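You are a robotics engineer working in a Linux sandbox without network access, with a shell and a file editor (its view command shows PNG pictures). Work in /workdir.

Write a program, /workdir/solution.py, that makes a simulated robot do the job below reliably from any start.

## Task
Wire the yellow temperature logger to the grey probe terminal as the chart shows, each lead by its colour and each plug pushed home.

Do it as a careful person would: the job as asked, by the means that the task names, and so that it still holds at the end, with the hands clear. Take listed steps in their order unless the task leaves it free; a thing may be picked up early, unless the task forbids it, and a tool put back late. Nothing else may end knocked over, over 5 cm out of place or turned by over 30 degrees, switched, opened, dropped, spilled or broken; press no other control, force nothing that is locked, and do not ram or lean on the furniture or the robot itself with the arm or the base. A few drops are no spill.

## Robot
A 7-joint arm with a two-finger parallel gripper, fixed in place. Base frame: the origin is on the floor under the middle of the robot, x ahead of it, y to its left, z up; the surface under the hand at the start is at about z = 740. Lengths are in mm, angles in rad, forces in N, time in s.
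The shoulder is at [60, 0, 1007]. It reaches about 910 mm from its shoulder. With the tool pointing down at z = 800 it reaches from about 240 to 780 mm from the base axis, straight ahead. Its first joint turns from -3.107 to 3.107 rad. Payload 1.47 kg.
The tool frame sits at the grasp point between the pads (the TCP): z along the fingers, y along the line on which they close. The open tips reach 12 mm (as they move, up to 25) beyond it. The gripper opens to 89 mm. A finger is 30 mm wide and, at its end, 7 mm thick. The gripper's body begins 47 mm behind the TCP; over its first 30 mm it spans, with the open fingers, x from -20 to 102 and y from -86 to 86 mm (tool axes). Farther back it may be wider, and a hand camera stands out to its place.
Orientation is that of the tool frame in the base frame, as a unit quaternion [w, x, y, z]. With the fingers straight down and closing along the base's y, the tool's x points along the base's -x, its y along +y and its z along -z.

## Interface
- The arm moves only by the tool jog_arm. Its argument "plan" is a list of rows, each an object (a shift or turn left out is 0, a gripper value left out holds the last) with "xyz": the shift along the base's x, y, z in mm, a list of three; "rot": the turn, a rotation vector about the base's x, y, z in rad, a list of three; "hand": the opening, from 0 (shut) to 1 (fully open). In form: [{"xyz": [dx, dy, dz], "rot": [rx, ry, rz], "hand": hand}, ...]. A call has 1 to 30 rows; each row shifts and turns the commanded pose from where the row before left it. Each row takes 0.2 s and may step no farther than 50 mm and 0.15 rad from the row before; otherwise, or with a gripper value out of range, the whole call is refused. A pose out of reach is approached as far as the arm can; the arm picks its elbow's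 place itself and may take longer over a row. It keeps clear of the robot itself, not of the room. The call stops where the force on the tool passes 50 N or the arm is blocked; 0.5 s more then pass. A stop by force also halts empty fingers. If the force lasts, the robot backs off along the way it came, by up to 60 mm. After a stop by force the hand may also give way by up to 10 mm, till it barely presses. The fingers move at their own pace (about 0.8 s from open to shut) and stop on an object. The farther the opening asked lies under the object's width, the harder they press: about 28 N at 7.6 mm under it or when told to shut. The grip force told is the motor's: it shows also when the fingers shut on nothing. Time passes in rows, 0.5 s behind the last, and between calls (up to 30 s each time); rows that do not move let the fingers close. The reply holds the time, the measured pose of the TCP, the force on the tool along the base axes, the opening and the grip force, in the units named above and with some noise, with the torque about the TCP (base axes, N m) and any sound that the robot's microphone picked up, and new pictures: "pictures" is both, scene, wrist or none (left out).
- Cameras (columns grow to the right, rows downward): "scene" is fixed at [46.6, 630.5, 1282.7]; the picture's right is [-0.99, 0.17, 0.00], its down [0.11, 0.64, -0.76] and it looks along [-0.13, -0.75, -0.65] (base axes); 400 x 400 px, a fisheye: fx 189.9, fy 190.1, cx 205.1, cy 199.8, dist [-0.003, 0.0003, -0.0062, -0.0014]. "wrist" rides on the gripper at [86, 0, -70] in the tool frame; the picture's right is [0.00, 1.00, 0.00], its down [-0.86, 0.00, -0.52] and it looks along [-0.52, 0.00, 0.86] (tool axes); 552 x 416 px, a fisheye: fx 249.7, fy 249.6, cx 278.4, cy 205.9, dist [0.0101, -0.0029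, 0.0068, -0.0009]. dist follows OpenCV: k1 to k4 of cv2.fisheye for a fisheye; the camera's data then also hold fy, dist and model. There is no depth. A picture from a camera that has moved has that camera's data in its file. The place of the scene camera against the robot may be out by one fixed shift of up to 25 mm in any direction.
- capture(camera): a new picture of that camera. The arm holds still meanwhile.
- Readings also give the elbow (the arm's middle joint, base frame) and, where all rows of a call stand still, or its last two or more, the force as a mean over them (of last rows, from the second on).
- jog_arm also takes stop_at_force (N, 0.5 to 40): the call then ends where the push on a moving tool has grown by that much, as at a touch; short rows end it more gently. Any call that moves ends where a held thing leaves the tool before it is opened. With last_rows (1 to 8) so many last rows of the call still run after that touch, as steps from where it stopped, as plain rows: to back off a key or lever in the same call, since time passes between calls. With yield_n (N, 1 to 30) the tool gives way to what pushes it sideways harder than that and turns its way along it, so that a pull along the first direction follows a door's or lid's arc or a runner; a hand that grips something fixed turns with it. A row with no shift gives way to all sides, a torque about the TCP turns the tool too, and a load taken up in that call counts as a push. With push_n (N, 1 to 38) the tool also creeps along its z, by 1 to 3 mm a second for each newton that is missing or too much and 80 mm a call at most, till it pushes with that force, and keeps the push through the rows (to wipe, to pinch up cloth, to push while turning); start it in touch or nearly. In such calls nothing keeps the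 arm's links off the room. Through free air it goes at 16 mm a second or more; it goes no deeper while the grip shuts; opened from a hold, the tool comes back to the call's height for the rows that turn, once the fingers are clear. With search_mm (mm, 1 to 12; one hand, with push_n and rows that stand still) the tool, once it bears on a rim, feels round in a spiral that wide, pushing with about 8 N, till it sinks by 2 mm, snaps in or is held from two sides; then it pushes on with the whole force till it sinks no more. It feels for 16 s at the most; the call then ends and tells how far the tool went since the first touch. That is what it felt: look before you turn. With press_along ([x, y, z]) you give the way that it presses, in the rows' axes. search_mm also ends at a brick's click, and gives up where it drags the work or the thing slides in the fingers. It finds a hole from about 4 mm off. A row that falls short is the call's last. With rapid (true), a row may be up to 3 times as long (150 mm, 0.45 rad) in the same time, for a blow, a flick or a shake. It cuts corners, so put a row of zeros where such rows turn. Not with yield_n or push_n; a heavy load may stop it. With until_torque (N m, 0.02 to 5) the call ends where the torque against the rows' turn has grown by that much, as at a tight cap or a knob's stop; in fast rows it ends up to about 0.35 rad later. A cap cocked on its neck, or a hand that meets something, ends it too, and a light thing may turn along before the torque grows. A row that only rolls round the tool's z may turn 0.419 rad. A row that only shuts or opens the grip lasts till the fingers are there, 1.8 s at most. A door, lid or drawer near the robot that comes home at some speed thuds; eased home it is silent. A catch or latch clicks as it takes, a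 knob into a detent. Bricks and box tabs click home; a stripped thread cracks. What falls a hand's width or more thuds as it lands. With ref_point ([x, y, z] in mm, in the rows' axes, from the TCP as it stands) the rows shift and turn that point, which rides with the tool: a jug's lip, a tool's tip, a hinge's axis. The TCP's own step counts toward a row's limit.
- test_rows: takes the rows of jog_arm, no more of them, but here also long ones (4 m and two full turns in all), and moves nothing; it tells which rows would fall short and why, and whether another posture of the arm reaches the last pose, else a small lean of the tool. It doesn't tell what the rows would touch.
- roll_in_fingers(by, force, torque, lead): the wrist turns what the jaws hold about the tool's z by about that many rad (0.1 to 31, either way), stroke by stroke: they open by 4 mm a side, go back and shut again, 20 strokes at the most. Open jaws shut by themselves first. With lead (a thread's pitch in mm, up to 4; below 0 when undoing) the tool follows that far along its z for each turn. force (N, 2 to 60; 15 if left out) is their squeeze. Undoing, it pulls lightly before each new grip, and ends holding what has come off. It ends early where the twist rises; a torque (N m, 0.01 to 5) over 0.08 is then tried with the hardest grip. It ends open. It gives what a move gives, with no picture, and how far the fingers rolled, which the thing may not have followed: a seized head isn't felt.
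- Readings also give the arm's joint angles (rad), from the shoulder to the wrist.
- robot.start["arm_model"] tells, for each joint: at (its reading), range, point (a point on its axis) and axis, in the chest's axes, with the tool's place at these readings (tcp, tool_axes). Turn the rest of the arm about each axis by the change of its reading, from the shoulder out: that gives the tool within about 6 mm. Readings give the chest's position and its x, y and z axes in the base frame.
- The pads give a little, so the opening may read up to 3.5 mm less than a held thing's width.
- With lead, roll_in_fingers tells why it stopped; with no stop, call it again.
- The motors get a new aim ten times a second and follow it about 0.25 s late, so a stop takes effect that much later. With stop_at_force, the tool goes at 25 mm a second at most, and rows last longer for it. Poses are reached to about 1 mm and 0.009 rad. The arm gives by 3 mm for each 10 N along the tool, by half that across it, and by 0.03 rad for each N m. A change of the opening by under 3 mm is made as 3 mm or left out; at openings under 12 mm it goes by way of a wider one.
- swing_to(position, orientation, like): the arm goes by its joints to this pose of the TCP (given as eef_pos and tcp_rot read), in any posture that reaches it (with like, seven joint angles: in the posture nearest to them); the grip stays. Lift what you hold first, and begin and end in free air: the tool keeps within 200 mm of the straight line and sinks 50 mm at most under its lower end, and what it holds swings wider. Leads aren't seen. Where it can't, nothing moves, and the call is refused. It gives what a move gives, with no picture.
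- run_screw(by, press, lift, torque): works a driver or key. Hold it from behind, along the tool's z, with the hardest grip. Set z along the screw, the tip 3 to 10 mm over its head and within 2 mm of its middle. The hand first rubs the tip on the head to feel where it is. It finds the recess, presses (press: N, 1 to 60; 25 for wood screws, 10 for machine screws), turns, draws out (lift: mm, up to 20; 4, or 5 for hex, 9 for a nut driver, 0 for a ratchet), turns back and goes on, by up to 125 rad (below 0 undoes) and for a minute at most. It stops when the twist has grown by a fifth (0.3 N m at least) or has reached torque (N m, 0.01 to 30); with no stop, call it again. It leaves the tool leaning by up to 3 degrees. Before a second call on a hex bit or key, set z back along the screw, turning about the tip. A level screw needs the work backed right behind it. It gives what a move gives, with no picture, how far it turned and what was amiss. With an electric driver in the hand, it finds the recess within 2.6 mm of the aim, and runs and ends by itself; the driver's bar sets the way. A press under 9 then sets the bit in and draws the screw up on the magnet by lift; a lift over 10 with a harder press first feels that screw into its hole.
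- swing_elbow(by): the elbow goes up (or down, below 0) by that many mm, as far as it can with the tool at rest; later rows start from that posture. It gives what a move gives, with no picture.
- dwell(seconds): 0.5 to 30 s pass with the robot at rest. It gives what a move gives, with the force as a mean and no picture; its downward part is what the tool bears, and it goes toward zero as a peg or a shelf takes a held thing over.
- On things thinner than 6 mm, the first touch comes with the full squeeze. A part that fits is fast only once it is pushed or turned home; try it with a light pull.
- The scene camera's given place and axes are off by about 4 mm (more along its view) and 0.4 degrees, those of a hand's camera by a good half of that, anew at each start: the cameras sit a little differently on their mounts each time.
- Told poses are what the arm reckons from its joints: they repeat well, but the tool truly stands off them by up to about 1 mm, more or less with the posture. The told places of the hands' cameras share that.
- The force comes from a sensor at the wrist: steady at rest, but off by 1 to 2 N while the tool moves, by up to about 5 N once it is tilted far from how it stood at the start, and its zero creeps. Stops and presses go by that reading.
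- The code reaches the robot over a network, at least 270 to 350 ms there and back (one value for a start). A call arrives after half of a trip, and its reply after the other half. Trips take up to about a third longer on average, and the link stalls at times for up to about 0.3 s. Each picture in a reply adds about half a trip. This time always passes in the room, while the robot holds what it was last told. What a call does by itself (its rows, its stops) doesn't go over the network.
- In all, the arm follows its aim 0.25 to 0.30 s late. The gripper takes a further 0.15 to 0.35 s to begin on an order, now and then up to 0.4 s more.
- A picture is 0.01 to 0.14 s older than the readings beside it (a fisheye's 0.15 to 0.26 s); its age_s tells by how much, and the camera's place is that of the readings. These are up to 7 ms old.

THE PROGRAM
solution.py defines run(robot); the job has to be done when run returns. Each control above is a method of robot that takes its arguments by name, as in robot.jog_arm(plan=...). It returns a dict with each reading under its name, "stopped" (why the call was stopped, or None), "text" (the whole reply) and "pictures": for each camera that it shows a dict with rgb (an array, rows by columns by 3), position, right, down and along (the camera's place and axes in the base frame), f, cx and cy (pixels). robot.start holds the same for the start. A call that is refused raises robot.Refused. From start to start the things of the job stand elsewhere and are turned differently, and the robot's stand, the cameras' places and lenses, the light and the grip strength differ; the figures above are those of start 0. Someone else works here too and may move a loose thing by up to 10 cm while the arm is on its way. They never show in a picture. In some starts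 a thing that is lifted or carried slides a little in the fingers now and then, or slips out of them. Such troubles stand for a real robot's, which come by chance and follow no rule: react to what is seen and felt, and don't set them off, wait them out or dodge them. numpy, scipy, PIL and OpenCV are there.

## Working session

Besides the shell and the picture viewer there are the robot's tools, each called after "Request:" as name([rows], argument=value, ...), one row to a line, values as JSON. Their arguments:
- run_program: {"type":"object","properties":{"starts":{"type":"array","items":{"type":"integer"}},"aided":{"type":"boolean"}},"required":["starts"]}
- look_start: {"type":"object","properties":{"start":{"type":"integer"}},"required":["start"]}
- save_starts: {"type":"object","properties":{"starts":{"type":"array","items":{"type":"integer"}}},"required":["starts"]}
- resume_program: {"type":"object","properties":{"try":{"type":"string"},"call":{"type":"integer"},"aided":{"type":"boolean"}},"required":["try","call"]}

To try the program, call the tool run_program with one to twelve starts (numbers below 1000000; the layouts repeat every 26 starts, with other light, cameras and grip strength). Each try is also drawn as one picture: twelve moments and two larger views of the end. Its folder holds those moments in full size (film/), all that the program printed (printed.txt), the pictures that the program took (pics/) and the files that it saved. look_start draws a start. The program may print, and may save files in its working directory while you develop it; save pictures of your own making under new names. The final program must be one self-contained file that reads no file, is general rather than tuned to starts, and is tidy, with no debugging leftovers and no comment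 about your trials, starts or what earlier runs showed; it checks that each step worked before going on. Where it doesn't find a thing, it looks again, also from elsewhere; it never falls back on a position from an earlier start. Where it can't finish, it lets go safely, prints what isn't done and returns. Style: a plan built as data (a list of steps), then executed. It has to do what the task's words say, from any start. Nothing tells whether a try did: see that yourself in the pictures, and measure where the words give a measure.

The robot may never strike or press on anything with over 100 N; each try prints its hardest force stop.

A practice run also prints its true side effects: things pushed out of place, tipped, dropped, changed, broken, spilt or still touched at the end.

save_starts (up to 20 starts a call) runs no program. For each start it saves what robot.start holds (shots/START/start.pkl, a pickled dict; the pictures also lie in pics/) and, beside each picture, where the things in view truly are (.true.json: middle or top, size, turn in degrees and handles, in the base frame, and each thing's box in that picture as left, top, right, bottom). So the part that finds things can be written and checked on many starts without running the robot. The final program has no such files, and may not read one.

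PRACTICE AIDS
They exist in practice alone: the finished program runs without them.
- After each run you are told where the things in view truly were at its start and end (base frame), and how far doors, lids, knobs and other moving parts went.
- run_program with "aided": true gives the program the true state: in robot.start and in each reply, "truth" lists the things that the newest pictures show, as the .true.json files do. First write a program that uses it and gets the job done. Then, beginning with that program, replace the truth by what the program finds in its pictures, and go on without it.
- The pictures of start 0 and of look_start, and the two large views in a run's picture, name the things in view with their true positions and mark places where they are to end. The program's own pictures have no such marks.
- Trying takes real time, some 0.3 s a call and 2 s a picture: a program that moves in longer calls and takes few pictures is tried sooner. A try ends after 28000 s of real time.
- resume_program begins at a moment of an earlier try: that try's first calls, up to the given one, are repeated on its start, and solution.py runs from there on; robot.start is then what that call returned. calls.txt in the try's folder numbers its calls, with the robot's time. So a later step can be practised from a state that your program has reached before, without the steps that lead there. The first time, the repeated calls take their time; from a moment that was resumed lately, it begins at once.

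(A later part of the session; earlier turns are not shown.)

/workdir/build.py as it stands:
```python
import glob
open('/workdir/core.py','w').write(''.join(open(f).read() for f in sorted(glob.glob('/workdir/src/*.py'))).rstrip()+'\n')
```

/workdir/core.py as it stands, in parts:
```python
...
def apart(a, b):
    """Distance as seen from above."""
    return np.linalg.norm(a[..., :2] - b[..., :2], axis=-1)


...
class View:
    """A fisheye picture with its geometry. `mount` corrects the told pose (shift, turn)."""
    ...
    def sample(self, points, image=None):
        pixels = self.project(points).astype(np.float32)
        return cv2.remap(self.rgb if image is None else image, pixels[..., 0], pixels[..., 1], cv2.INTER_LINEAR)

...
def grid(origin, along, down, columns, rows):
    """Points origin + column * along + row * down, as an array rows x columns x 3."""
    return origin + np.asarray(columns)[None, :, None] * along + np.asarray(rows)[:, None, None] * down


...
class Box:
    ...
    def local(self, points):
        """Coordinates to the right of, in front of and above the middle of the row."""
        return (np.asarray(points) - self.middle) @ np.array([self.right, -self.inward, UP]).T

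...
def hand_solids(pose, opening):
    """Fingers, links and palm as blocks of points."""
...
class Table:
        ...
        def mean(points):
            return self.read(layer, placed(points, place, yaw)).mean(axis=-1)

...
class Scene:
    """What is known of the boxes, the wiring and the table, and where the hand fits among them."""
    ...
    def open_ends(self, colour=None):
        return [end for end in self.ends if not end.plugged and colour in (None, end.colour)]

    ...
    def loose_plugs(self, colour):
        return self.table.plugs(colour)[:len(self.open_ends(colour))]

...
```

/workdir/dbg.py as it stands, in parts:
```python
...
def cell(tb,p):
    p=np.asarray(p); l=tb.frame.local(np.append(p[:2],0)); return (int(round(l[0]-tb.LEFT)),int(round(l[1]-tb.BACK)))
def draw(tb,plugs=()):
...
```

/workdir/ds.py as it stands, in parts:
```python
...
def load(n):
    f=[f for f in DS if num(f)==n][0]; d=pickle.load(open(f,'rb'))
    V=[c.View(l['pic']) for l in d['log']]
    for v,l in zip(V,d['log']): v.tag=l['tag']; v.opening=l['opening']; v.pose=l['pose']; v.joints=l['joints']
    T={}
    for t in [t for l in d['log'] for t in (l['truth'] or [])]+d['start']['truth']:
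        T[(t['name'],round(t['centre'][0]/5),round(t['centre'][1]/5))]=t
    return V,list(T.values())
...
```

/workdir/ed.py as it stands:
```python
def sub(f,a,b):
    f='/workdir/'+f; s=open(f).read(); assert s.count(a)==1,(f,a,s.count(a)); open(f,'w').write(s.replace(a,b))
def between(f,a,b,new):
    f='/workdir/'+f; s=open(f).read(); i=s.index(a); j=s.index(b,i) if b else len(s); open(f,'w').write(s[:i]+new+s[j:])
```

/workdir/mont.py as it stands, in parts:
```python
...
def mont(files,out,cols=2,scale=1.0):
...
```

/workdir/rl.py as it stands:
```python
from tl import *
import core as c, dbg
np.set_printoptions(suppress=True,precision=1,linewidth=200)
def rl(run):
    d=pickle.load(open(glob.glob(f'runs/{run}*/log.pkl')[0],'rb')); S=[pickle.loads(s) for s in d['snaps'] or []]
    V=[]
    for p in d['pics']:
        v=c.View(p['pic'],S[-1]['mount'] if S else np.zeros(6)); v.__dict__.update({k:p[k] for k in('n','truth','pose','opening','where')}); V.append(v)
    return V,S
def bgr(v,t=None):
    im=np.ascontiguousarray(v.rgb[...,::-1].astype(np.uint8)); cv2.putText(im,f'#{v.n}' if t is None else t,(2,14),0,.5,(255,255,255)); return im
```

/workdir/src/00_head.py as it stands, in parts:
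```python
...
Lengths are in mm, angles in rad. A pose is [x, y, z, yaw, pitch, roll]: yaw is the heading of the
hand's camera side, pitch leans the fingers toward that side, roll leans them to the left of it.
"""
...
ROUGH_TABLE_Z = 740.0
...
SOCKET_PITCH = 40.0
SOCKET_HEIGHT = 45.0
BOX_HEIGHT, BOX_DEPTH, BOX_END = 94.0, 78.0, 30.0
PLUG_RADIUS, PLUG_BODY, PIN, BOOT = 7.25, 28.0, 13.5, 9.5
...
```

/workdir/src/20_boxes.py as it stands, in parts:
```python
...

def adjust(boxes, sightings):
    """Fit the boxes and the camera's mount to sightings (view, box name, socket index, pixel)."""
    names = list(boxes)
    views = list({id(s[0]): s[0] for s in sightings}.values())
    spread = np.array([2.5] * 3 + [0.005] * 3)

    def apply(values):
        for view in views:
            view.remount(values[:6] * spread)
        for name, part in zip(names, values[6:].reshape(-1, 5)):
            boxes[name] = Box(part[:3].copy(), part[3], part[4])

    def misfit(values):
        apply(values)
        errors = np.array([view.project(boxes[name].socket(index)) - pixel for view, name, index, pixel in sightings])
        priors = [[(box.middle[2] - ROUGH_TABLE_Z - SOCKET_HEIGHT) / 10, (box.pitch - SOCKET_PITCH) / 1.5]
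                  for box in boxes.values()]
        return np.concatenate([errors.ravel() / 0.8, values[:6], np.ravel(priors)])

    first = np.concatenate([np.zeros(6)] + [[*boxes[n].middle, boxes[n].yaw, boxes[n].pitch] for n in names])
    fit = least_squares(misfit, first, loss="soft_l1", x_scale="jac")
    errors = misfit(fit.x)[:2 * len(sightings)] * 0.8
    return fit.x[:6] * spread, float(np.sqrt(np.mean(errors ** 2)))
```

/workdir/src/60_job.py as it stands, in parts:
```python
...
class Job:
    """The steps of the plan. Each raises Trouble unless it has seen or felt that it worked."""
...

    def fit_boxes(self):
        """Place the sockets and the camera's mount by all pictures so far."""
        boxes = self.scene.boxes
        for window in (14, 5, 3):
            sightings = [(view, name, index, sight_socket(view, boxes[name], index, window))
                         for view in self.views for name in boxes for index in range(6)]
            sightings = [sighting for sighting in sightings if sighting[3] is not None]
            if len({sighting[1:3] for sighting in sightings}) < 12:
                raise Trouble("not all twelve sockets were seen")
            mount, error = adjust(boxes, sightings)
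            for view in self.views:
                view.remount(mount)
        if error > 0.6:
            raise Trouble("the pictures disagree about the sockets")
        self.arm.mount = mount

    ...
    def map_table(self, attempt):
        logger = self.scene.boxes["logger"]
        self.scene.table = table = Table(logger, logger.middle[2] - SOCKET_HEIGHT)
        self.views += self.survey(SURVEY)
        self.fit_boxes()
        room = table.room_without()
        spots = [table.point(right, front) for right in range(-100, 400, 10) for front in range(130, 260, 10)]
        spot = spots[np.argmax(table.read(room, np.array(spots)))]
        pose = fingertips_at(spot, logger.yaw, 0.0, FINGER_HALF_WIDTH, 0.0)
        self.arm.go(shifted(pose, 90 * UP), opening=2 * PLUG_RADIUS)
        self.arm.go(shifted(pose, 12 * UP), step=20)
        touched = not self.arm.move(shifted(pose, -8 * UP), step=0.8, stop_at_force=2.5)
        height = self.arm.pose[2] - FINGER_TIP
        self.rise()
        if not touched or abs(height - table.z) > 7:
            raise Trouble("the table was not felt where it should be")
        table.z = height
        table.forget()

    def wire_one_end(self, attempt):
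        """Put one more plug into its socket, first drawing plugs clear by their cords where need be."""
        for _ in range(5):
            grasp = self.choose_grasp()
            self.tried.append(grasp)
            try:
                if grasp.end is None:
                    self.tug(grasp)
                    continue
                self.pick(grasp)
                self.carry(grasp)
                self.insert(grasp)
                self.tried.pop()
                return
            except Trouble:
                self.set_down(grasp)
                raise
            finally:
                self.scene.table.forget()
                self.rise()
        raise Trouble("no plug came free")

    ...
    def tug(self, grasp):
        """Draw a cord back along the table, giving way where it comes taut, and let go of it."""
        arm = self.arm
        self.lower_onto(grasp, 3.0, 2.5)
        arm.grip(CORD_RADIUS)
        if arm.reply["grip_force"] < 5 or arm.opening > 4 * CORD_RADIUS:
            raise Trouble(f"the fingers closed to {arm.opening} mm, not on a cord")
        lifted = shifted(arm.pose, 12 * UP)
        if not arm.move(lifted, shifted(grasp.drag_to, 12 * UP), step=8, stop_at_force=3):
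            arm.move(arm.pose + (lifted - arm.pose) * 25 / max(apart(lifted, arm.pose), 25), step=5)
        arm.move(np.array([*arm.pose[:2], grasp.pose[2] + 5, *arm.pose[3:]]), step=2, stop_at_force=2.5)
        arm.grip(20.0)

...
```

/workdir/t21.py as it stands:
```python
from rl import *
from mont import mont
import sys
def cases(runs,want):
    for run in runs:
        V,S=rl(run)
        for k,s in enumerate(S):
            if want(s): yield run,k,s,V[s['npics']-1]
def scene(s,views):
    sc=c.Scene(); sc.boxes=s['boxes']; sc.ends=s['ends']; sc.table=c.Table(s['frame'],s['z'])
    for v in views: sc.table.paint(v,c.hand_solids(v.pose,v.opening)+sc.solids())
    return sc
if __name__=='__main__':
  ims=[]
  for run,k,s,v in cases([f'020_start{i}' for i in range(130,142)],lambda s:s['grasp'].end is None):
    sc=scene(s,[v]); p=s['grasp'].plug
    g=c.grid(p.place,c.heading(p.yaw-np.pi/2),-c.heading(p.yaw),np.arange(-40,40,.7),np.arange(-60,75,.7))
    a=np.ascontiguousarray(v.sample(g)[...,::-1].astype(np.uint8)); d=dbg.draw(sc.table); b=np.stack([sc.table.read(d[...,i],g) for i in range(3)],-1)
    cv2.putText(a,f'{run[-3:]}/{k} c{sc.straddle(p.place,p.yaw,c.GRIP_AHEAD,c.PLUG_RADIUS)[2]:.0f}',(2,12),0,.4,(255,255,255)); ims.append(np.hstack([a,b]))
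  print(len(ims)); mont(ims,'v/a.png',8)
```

View /workdir/v/a.png

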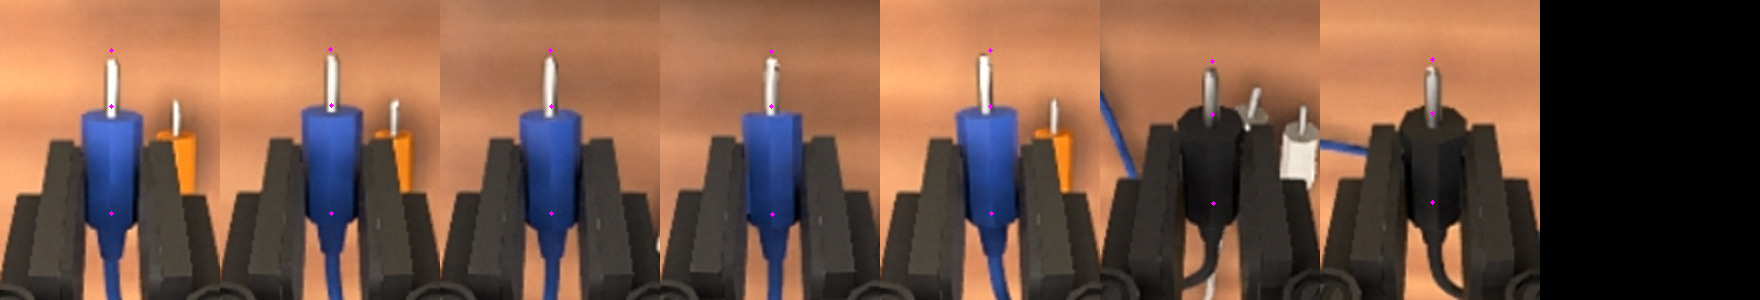

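```bash
cd /workdir && cat > t27.py <<'E'
from rl import *
import os
D={}
for d in sorted(glob.glob('runs/02[02]_start*')):
    run=d[5:]
    try: V,S=rl(run)
    except Exception: continue
    if not S: continue
    s=S[-1]; T={}
    for v in V:
        for t in v.truth or []:
            if 'plug' in t['name']:
                for e in s['ends']:
                    if e.home and t['name'].startswith(e.colour):
                        l=s['boxes'][e.box].local(t['centre'])-[(e.index-2.5)*s['boxes'][e.box].pitch,0,0]
                        if abs(l[0])<5 and abs(l[2])<6 and l[1]<14: T[e.box,e.index]=(l,np.array(t['centre']))
    if not T: continue
    a=np.array([l for l,_ in T.values()]); b=s['boxes']['logger']; tz=np.mean([p[2] for _,p in T.values()])
    print(run,len(T),a.mean(0),'scale %.3f'%b.scale,'true-table %.1f  /scale %.1f'%(tz-s['z'],(tz-s['z'])/b.scale))
    D[run]=dict(T={k:p for k,(l,p) in T.items()},z=s['z'],boxes=s['boxes'],pics=[(v.picture,v.where) for v in V if v.where in('find_logger','find_terminal','map_table')],mount=s['mount'])
pickle.dump(D,open('fit.pkl','wb'))
E
python3 t27.py
```

```text
020_start130 9 [ 0.7 10.9 -1.8] scale 0.993 true-table 43.7  /scale 44.0
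020_start131 6 [-0.3 11.5 -0.2] scale 0.975 true-table 42.7  /scale 43.8
020_start132 9 [ 0.4  9.7 -1.9] scale 0.967 true-table 42.5  /scale 43.9
020_start133 5 [ 0.3 12.2 -1.4] scale 1.021 true-table 44.0  /scale 43.1
020_start135 8 [-0.  11.7 -1.3] scale 1.007 true-table 43.8  /scale 43.5
020_start136 4 [ 0.2 10.4 -1.9] scale 1.012 true-table 44.4  /scale 43.9
020_start137 7 [-0.3  9.7 -0.2] scale 0.964 true-table 42.4  /scale 44.0
020_start138 8 [ 0.1 11.7 -1.5] scale 0.997 true-table 43.3  /scale 43.4
020_start139 8 [-0.2 11.6 -0. ] scale 0.996 true-table 43.8  /scale 44.0
020_start140 10 [-1.4  9.3 -2. ] scale 0.966 true-table 42.6  /scale 44.1
020_start141 7 [-0.5 11.4 -2. ] scale 0.997 true-table 43.2  /scale 43.3
022_start142 8 [-0.3 11.1 -1.1] scale 0.951 true-table 41.9  /scale 44.0
022_start143 1 [-0.1 10.4 -3.2] scale 0.994 true-table 43.7  /scale 44.0
022_start144 8 [-0.5 11.1 -0.4] scale 1.000 true-table 43.8  /scale 43.8
022_start145 11 [-0.2 11.7 -0.1] scale 0.996 true-table 44.0  /scale 44.2
022_start146 10 [ 0.3 11.8 -1.2] scale 0.948 true-table 41.1  /scale 43.4
022_start147 11 [ 0.1 10.9 -2.4] scale 1.012 true-table 44.0  /scale 43.5
022_start148 7 [ 0.2 11.3 -1. ] scale 0.985 true-table 43.3  /scale 44.0
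022_start149 10 [-0.6 10.8 -1. ] scale 0.969 true-table 42.5  /scale 43.9
022_start150 10 [-0.1 11.  -1.9] scale 0.980 true-table 42.2  /scale 43.1
022_start151 9 [-0.  10.6 -2.1] scale 0.987 true-table 43.2  /scale 43.8
022_start152 11 [-0.7  9.6 -0.9] scale 0.968 true-table 43.0  /scale 44.4
022_start153 11 [-0.8 11.5 -1.8] scale 1.017 true-table 44.3  /scale 43.6
```

```bash
cd /workdir && python3 - <<'E'
from ed import *
B='src/20_boxes.py'; J='src/60_job.py'
sub('src/00_head.py','SOCKET_HEIGHT = 45.0','SOCKET_HEIGHT = 44.0')
sub('src/00_head.py','= 94.0, 78.0','= 93.0, 78.0')
sub(B,'def adjust(boxes, sightings):','def adjust(boxes, sightings, table_z, table_doubt):')
sub(B,'(box.middle[2] - ROUGH_TABLE_Z - SOCKET_HEIGHT) / 10, (box','(box.middle[2] - table_z - SOCKET_HEIGHT * box.scale) / table_doubt, (box')
sub(J,'def fit_boxes(self):','def fit_boxes(self, table_z=ROUGH_TABLE_Z, table_doubt=10.0):')
sub(J,'adjust(boxes, sightings)','adjust(boxes, sightings, table_z, table_doubt)')
E
python3 build.py; cat > t28.py <<'E'
from rl import *
import copy
D=pickle.load(open('fit.pkl','rb')); R=[]
for run,d in D.items():
    j=c.Job.__new__(c.Job); j.scene=c.Scene(); j.scene.boxes=copy.deepcopy(d['boxes']); j.arm=c.Scene()
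    P=[p for p,w in d['pics'] if w=='find_logger'][-1:]+[p for p,w in d['pics'] if w!='find_logger']
    j.views=[c.View(p,d['mount']) for p in P]
    def err(): return np.array([np.mean([j.scene.boxes[b].local(p)-[(i-2.5)*j.scene.boxes[b].pitch,11.3*j.scene.boxes[b].scale,0] for (b,i),p in d['T'].items() if b==n] or [[np.nan]*3],0) for n in j.scene.boxes]).ravel()
    a=err(); j.fit_boxes(d['z'],0.15); b=err(); R.append([a,b])
R=np.array(R); np.set_printoptions(precision=2); print(np.nanmean(R,0),np.nanstd(R,0),np.nanmax(abs(R),0),sep='\n')
E
python3 t28.py; grep -h -B3 -A1 "STOP" runs/022_start150/log.txt | grep -B3 -A1 "STOP" | grep -v "force on the tool cha" | grep -B0 STOP | cut -c1-170;  python3 sm.py 022_start145 022_start151 022_start148 022_start146| sed 's/the fingers//; s/, not on a cord//; s/ FORK//; s/snap@//'
```

```text
[[-0.13 -0.15 -1.35 -0.25 -0.24 -1.28]
 [-0.1   0.21 -0.23 -0.22  0.09 -0.26]]
[[0.54 0.66 0.8  0.44 0.81 0.74]
 [0.55 0.58 0.37 0.45 0.68 0.34]]
[[1.7  1.32 3.22 1.2  2.18 2.37]
 [1.71 1.03 1.07 1.26 1.47 0.99]]
   #383 t=889 rows=3  -> [284.9 153.  -16.4] w=15.2/27 el=54 F=[-0.8 -0.9  0.4]  STOP stopped in row 1: the force on the tool passe 
== 022_start145
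0 #35 t70 L5 black 193,121 y-0.11 p0.0 c0 s1.27 L5 30
1 #70 t154 L5 black 252,117 y-0.14 p0.0 c0 s1.27 T2 18
2 #96 t215 L5 orange -6,60 y0.34 p0.38 c0 s1.32 L4 22
3 #130 t292 L5 orange -57,71 y0.16 p0.38 c0 s1.32 T5 18
4 #167 t384 L10 blue 158,71 y0.40 p0.2 c176 s1.12 tug [215 127] ! closed to 3.5 mm
5 #186 t425 L5 blue 167,89 y0.40 p0.2 c209 s1.11 tug [224 144] ! closed to 2.8 mm
6 #205 t466 L5 blue 131,133 y0.61 p0.0 c215 s1.18 tug [159 270] ! closed to 3.1 mm
7 #224 t511 L5 blue 143,150 y0.55 p0.0 c235 s1.17 tug [163 288 ]
8 #245 t562 L5 red 452,90 y0.01 p0.2 c0 s1.31 T4 30
9 #281 t646 L5 red 486,91 y-0.24 p0.0 c0 s1.31 L3 18
10 #312 t731 L7 green -152,43 y0.27 p0.2 c215 s1.30 tug [-113 178] ! closed to 3.1 mm
11 #331 t774 L5 blue 145,224 y0.87 p0.0 c112 s1.32 tug [183 256]
12 #356 t829 L7 white 218,186 y0.27 p0.0 c266 s1.22 T0 22
13 #391 t914 L5 white 355,116 y-0.34 p0.0 c0 s1.32 L1 18
14 #418 t990 L5 blue 113,199 y1.11 p0.0 c142 s1.21 tug [211 247]
15 #441 t1042 L6 green -145,78 y0.23 p0.0 c235 s1.28 tug [-114  214]
16 #462 t1093 L5 green -122,52 y0.30 p0.38 c0 s1.31 L2 30
17 #497 t1173 L5 green -154,74 y0.30 p0.0 c0 s1.30 T3 18
18 #526 t1256 L6 blue 153,225 y1.03 p0.0 c400 s1.31 T1 18
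19 #552 t1322 L5 blue 147,79 y0.26 p0.2 c378 s1.16 tug [167 156 ] ! came down on a cord
20 #569 t1358 L5 blue 144,79 y0.26 p0.2 c476 s1.15 tug [180 213] ! came down on a cord
21 #586 t1395 L5 blue 144,79 y0.27 p0.2 c442 s1.16 tug [164 155] ! came down on a cord
22 #603 t1431 L5 blue 144,78 y0.26 p0.2 c473 s1.16 tug [180 213] ! came down on a cord
23 #622 t1472 L6 blue 147,87 y0.33 p0.2 c492 s1.16 tug [239 192 ] ! came down on a cord
== 022_start151
0 #45 t83 L10 blue 101,60 y0.15 p0.38 c0 s1.32 T1 22
1 #79 t165 L5 blue 52,66 y0.39 p0.38 c0 s1.32 L0 18
2 #105 t226 L5 black 207,126 y-0.08 p0.0 c1 s1.28 T2 18
3 #131 t288 L5 black 188,166 y0.30 p0.0 c112 s1.17 tug [203 213] ! closed to 3.7 mm
4 #150 t329 L5 black 181,131 y0.28 p0.0 c26 s1.15 L5 18
5 #178 t393 L6 white 274,98 y-0.32 p0.2 c195 s1.26 tug [284 238 ] ! closed to 3.1 mm
6 #197 t434 L5 red 422,37 y-0.09 p0.5 c0 s1.32 T4 18
7 #223 t494 L5 red 491,14 y-0.08 p0.0 c0 s1.32 L3 22
8 #258 t589 L5 orange -70,122 y-0.82 p0.0 c116 s1.21 tug [-129 176]
9 #279 t637 L5 orange -97,147 y-0.74 p0.0 c0 s1.32 L4 18
10 #307 t704 L6 orange -102,83 y0.47 p0.38 c11 s1.32 T5 18
11 #334 t782 L5 white 352,126 y-0.39 p0.0 c116 s1.25 tug [321 200 ]
12 #355 t829 L5 green -245,37 y0.31 p0.0 c230 s1.29 tug [-212 141]
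13 #376 t877 L5 green -237,38 y-0.07 p0.0 c185 s1.23 tug [-192  170]
14 #397 t927 L5 green -178,216 y0.37 p0.0 c170 s1.25 tug [-149  291] ! closed to 3.7 mm
15 #416 t968 L5 green -171,235 y0.37 p0.0 c186 s1.27 tug [-141 309] ! closed to 3.7 mm
16 #437 t1012 L6 white 241,150 y-0.64 p0.0 c378 s1.29 tug [157 262]
17 #459 t1057 L5 white 352,155 y-0.48 p0.0 c461 s1.32 T0 10
18 #484 t1117 L5 white 256,99 y-0.61 p0.2 c772 s1.31 tug [282 236] ! came down on a cord
19 #501 t1152 L5 white 256,98 y-0.61 p0.2 c699 s1.32 tug [193 188] ! came down on a cord
20 #518 t1188 L5 white 256,98 y-0.62 p0.2 c681 s1.33 tug [281 235] ! came down on a cord
21 #535 t1222 L5 white 243,120 y-0.64 p0.0 c846 s1.32 tug [177 208] ! came down on a cord
22 #552 t1257 L5 white 256,97 y-0.60 p0.2 c570 s1.32 tug [210 163] ! came down on a cord
== 022_start148
0 #35 t63 L5 blue 93,102 y0.58 p0.2 c1 s1.31 L0 18
1 #61 t128 L5 blue 114,68 y-0.51 p0.38 c0 s1.31 T1 22
2 #95 t207 L5 black 223,153 y0.16 p0.0 c0 s1.30 L5 ! came down on a cord
3 #112 t241 L5 black 251,141 y-0.06 p0.0 c0 s1.30 T2 18
4 #139 t303 L5 black 197,145 y0.27 p0.0 c116 s1.08 tug [218 222]
5 #160 t351 L5 black 187,178 y0.52 p0.0 c0 s1.30 L5 18
6 #186 t416 L5 orange 16,62 y0.00 p0.38 c0 s1.31 L4 18
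7 #212 t475 L5 orange -22,70 y-0.02 p0.38 c0 s1.30 T5 18
8 #239 t550 L5 green -139,80 y0.04 p0.2 c0 s1.32 L2 18
9 #265 t613 L5 green -187,51 y0.42 p0.2 c0 s1.32 T3 30
10 #301 t709 L5 red 391,126 y-0.93 p0.0 c0 s1.31 T4 18
11 #327 t767 L5 red 444,152 y-0.83 p0.0 c0 s1.31 L3 18 !no loose plug is in reach !no loose plug is in reach !no loose plug is in reach !no loose plug is in reach !no loose plug is in reach !no loose plug is in reach !no loose plug is in reach !no loose plug is in reach
== 022_start146
0 #35 t67 L5 black 193,75 y0.47 p0.2 c0 s1.24 T2 10
1 #60 t126 L5 black 171,83 y1.12 p0.0 c0 s1.24 L5 30
2 #95 t205 L5 blue 94,163 y-0.21 p0.0 c116 s1.24 tug [ 76 240]
3 #118 t255 L6 blue 87,198 y-0.10 p0.0 c5 s1.29 T1 18
4 #144 t323 L5 blue 66,98 y1.87 p0.0 c0 s1.29 L0 5
5 #180 t405 L6 white 280,105 y-0.63 p0.2 c32 s1.22 T0 30
6 #215 t485 L5 white 315,85 y-0.24 p0.2 c0 s1.31 L1 18
7 #252 t575 L10 red 373,144 y-0.65 p0.0 c0 s1.27 T4 18
8 #278 t634 L5 red 461,213 y-1.53 p0.0 c0 s1.27 L3 30
9 #324 t742 L10 green -106,132 y-0.44 p0.0 c6 s1.26 L2 30
10 #359 t826 L5 green -231,98 y0.81 p0.0 c0 s1.26 T3 18
11 #396 t921 L10 orange -68,167 y0.01 p0.0 c112 s0.00 tug [-68 217] ! closed to 3.2 mm
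12 #427 t980 L11 orange -64,139 y-0.18 p0.0 c201 s1.07 tug [-89 277] ! closed to 3.2 mm
13 #448 t1024 L6 orange -66,159 y-0.07 p0.0 c205 s1.08 tug [-75 299] ! closed to 3.5 mm
14 #467 t1064 L5 orange -87,137 y-0.41 p0.0 c170 s0.92 tug [-131 237] ! closed to 3.2 mm
15 #488 t1108 L6 orange -96,155 y-0.40 p0.0 c190 s1.03 tug [-139 256] ! closed to 3.2 mm
16 #507 t1150 L5 orange -83,116 y-0.37 p0.0 c166 s1.05 tug [-123 218] ! closed to 3.5 mm
17 #528 t1195 L6 orange -106,172 y-0.37 p0.0 c210 s1.16 tug [-146 274] ! closed to 3.5 mm
18 #547 t1235 L5 orange -85,116 y-0.36 p0.0 c170 s1.18 tug [-161 195] ! closed to 3.5 mm
```

```bash
cd /workdir && python3 - <<'E'
from ed import *
J='src/60_job.py'
sub(J,'''        table.z = height
''','''        self.fit_boxes(height, 0.15)
        table.z = height
''')
E
python3 build.py; cat > mv.py <<'E'
"""mv.py run:k ... -> map crop plus raw crop around the grasp"""
from t21 import *
ims=[]
for a in sys.argv[2:]:
    n,k=a.split(':'); k=int(k); V,S=rl(f'{sys.argv[1]}_start{n}'); s=S[k]; g=s['grasp']
    if k==-1:
        if g.end: s['ends'][[str(e) for e in s['ends']].index(str(g.end))].plugged=True
        vs=[v for v in V[s['npics']:] if v.where=='choose_grasp'][:9]
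    else: vs=[v for v in V[S[k-1]['npics'] if k else 0:s['npics']] if v.where=='choose_grasp']
    sc=scene(s,vs); P=[p for col in c.COLOURS for p in sc.loose_plugs(col)]; im=dbg.draw(sc.table,P); at=g.plug.place
    if k==-1:
        col=sc.open_ends()[0].colour; T=[np.array(t['centre']) for v in vs for t in v.truth or [] if t['name']==col+' plug' and t['centre'][2]<s['z']+25]; at=T[0] if T else at
    else:
        for q in c.hand_solids(g.pose,g.opening)[:2]: cv2.polylines(im,[cv2.convexHull(np.array([dbg.cell(sc.table,p) for p in q],np.int32))],True,(0,255,255),1)
        if g.drag_to is not None: cv2.arrowedLine(im,dbg.cell(sc.table,g.pose[:3]),dbg.cell(sc.table,g.drag_to[:3]),(0,255,255),1)
    x=int(np.clip(dbg.cell(sc.table,at)[0],200,820)); im=im[150:510,x-200:x+200].copy(); cv2.putText(im,a,(2,14),0,.5,(255,255,255))
    v=min(vs,key=lambda v:c.apart(v.position,at)); L=s['frame']
    raw=v.sample(c.grid(at,L.right,-L.inward,np.arange(-55,55,.5),np.arange(-60,120,.5)))[...,::-1].astype(np.uint8)
    ims.append(np.hstack([im,raw]))
mont(ims,'v/a.png',3)
E
python3 mv.py 022 145:4 145:19 151:5 151:18 148:4 148:-1 150:2 150:10 150:13 143:7 143:10 146:11; grep -B7 -A1 "#383 " runs/022_start150/log.txt | cut -c1-150
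```

```text
   #378 picture 93
   truth white plug along -0.2 across -0.2 z 0.1 yaw -0.0 tilt 90 table 0.9
pick real=1260 [white at [284.2 153.1] yaw -0.19 pitch 0.0 open 22.5 clutter 0 score 1.32 cost 390 -> terminal0]
   #379 t=879 rows=4  -> [283.5 153.2  90.7] w=22.1/0 el=24 F=[-1.3 -0.3 -0.5]   
   #380 t=881 rows=4  -> [284.3 153.4  36.9] w=22.1/0 el=37 F=[-1.5 -0.2 -0.3]   
   #381 t=885 rows=13 stop_at_force=4 -> [284.2 153.1 -11.1] w=22.1/0 el=54 F=[-1.  -0.1  0.1]   
   #382 t=888 rows=11 stop_at_force=2.5 -> [284.8 153.2 -17.3] w=22.1/0 el=54 F=[-1.3 -0.2  0.2]   
   #383 t=889 rows=3  -> [284.9 153.  -16.4] w=15.2/27 el=54 F=[-0.8 -0.9  0.4]  STOP stopped in row 1: the force on the tool passe 
carry real=1278 [white at [284.2 153.1] yaw -0.19 pitch 0.0 open 22.5 clutter 0 score 1.32 cost 390 -> terminal0]
```

View /workdir/v/a.png

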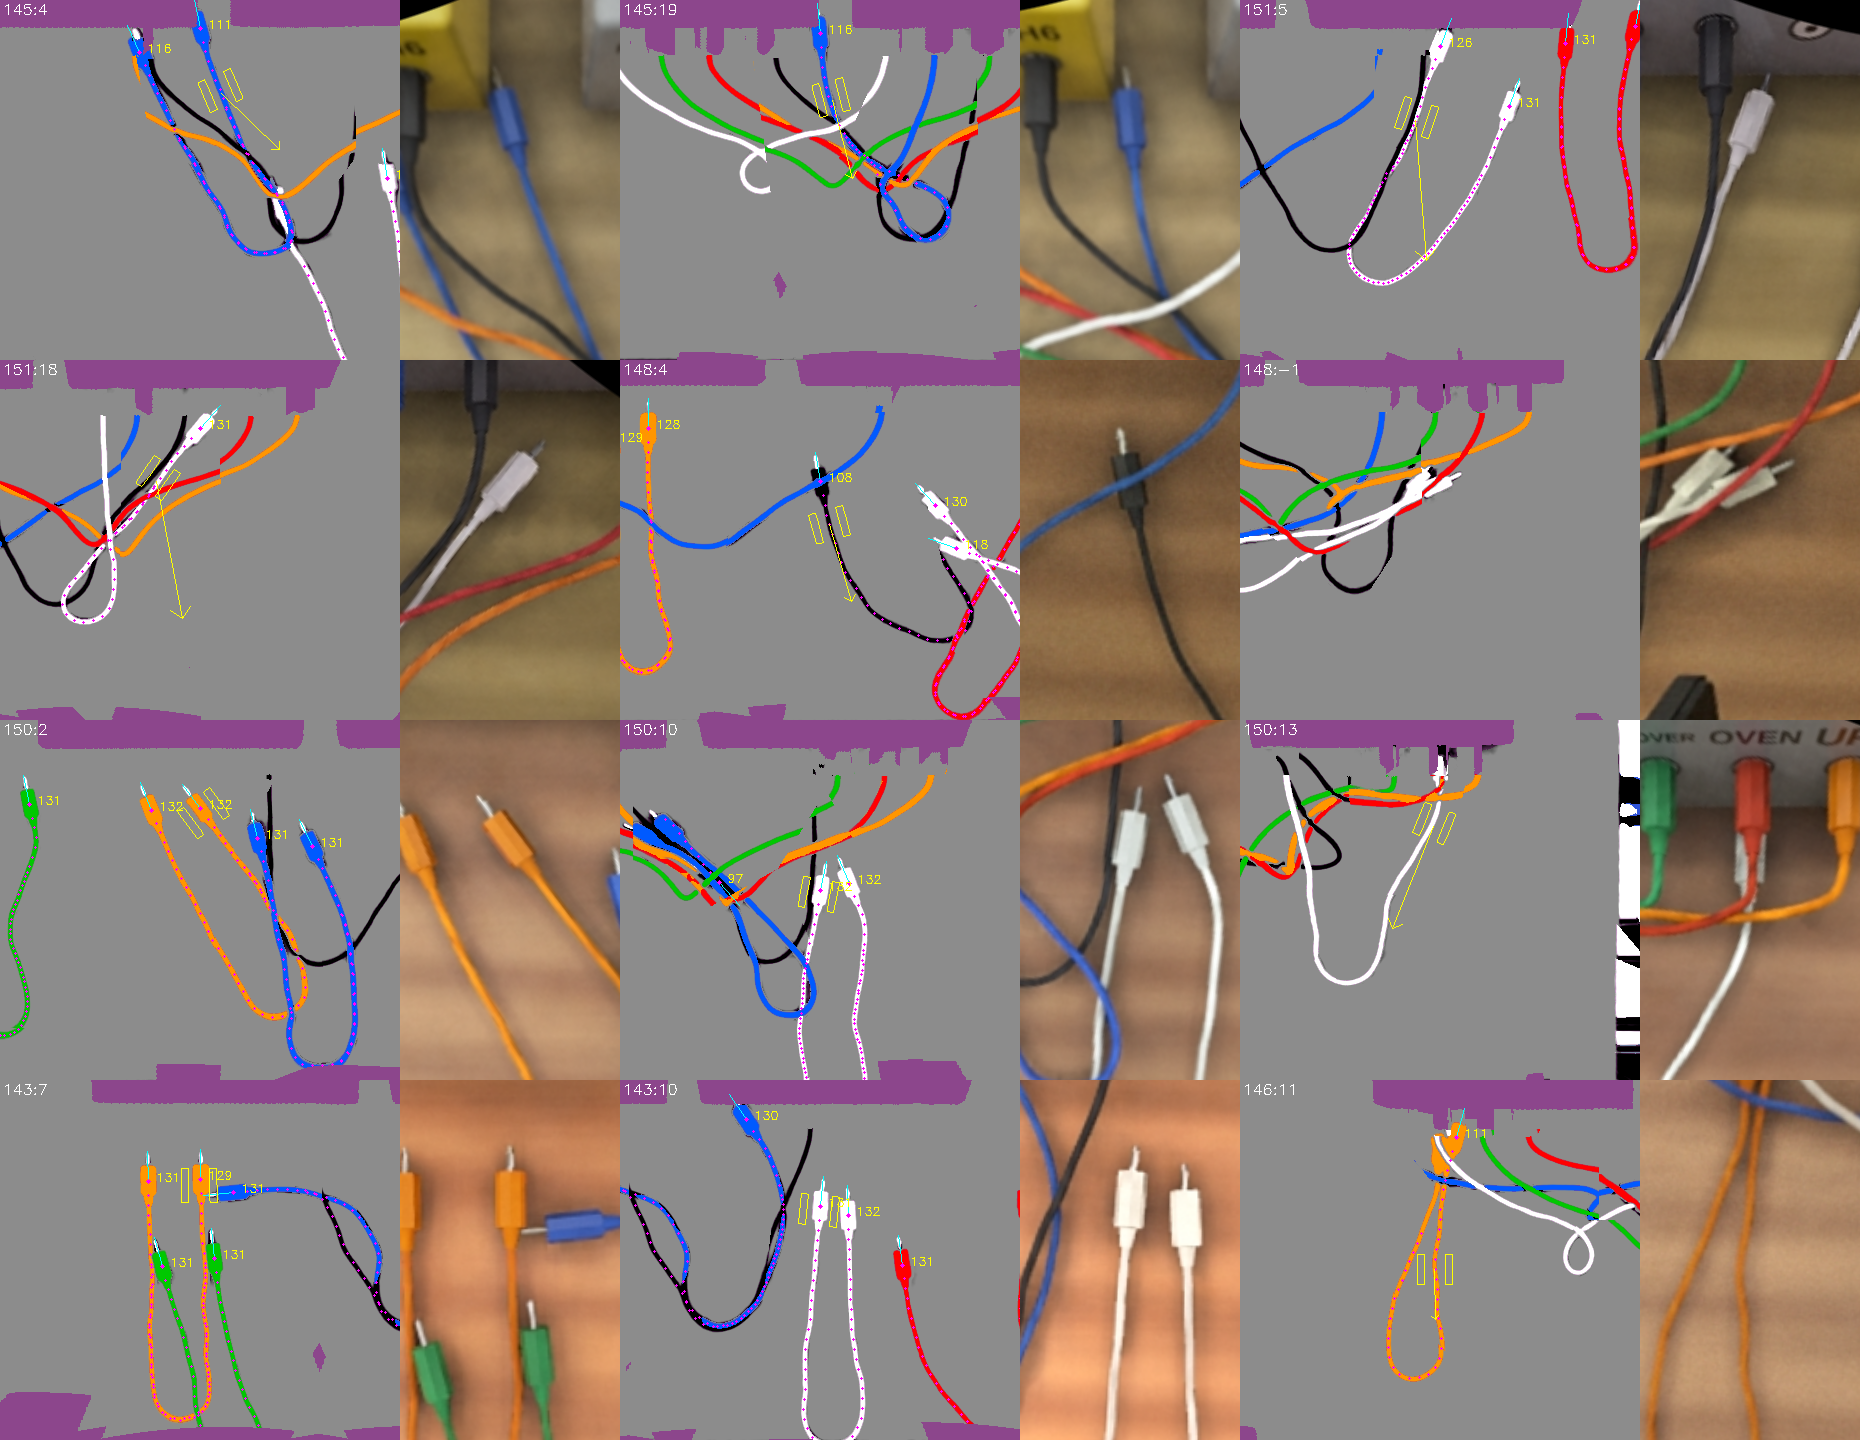

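```bash
cd /workdir && for f in runs/022*/log.txt; do grep -B6 "!! .*came down" $f | grep "^pick\|^tug\|stop_at_force" | sed -E 's/real=[0-9]+//; s/clutter.*//; s/t=[0-9]+//; s/el=[-0-9]+//; s/: the force.*//; s/stopped in//; s/stop_at_force//' | tr -s ' ' | tr '\n' ' ' | sed "s/\(pick\|tug\)/\n${f:14:3} \1/g"; done | cut -c1-260 | awk 'NR<6||NR==10||NR==11||NR==12||NR>16'
```

```text
143 pick [orange at [-25.8 93.3] yaw 0.02 pitch 0.38 open 21.5   #283 rows=14 =4 -> [-25.8 93.2 -9.8] w=21.5/0 F=[-0.2 -0.5 0. ]   #284 rows=11 =2.5 -> [-26.9 93.1 -11.7] w=21.5/0 F=[-0.8 -0.2 1.3] STOP row 6 
143 pick [white at [286.2 111.1] yaw -0.09 pitch 0.0 open 23.5   #338 rows=13 =4 -> [286.1 111. -13.6] w=23.5/0 F=[-0.3 -0.1 -0.1]   #339 rows=11 =2.5 -> [286.4 110.5 -15.9] w=23.5/0 F=[-0.1 -0.4 0.1] STOP row 6 
145 tug [blue at [146.8 78.6] yaw 0.26 pitch 0.2 open 17.0   #555 rows=13 =4 -> [146.9 77.5 -8.2] w=17.5/0 F=[-0.3 1.4 2. ]   #556 rows=17 =2.5 -> [145.6 77.9 -11.9] w=17.5/0 F=[-0.2 1.7 3. ] STOP row 10 
145 tug [blue at [143.8 78.6] yaw 0.26 pitch 0.2 open 17.0   #572 rows=14 =4 -> [142.9 78.2 -7.8] w=16.8/0 F=[-0.4 0.7 1.3]   #573 rows=18 =2.5 -> [143.5 78.3 -12.1] w=16.8/1 F=[-0.2 1.6 2.4] STOP row 10 
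150 tug [white at [350.9 85.7] yaw -0.39 pitch 0.2 open 19.0   #564 rows=14 =4 -> [352.1 85. 4.7] w=19.1/0 F=[0.1 0. 1.6] STOP row 12 
151 tug [white at [256. 98.6] yaw -0.61 pitch 0.2 open 17.0   #487 rows=13 =4 -> [256.2 98.4 -9.9] w=17.1/0 F=[ 2.3 -0.8 -0.2]   #488 rows=16 =2.5 -> [256.1 98. -13.9] w=17.1/0 F=[ 2.3 -0.8 0.9] STOP row 9 
151 tug [white at [255.7 97.6] yaw -0.61 pitch 0.2 open 17.0   #504 rows=13 =4 -> [256. 97.9 -10.4] w=16.7/0 F=[ 2.3 -1.1 -0.4]   #505 rows=16 =2.5 -> [256.2 97.7 -14.7] w=16.7/0 F=[ 2. -0.9 0.7] STOP row 10 
```

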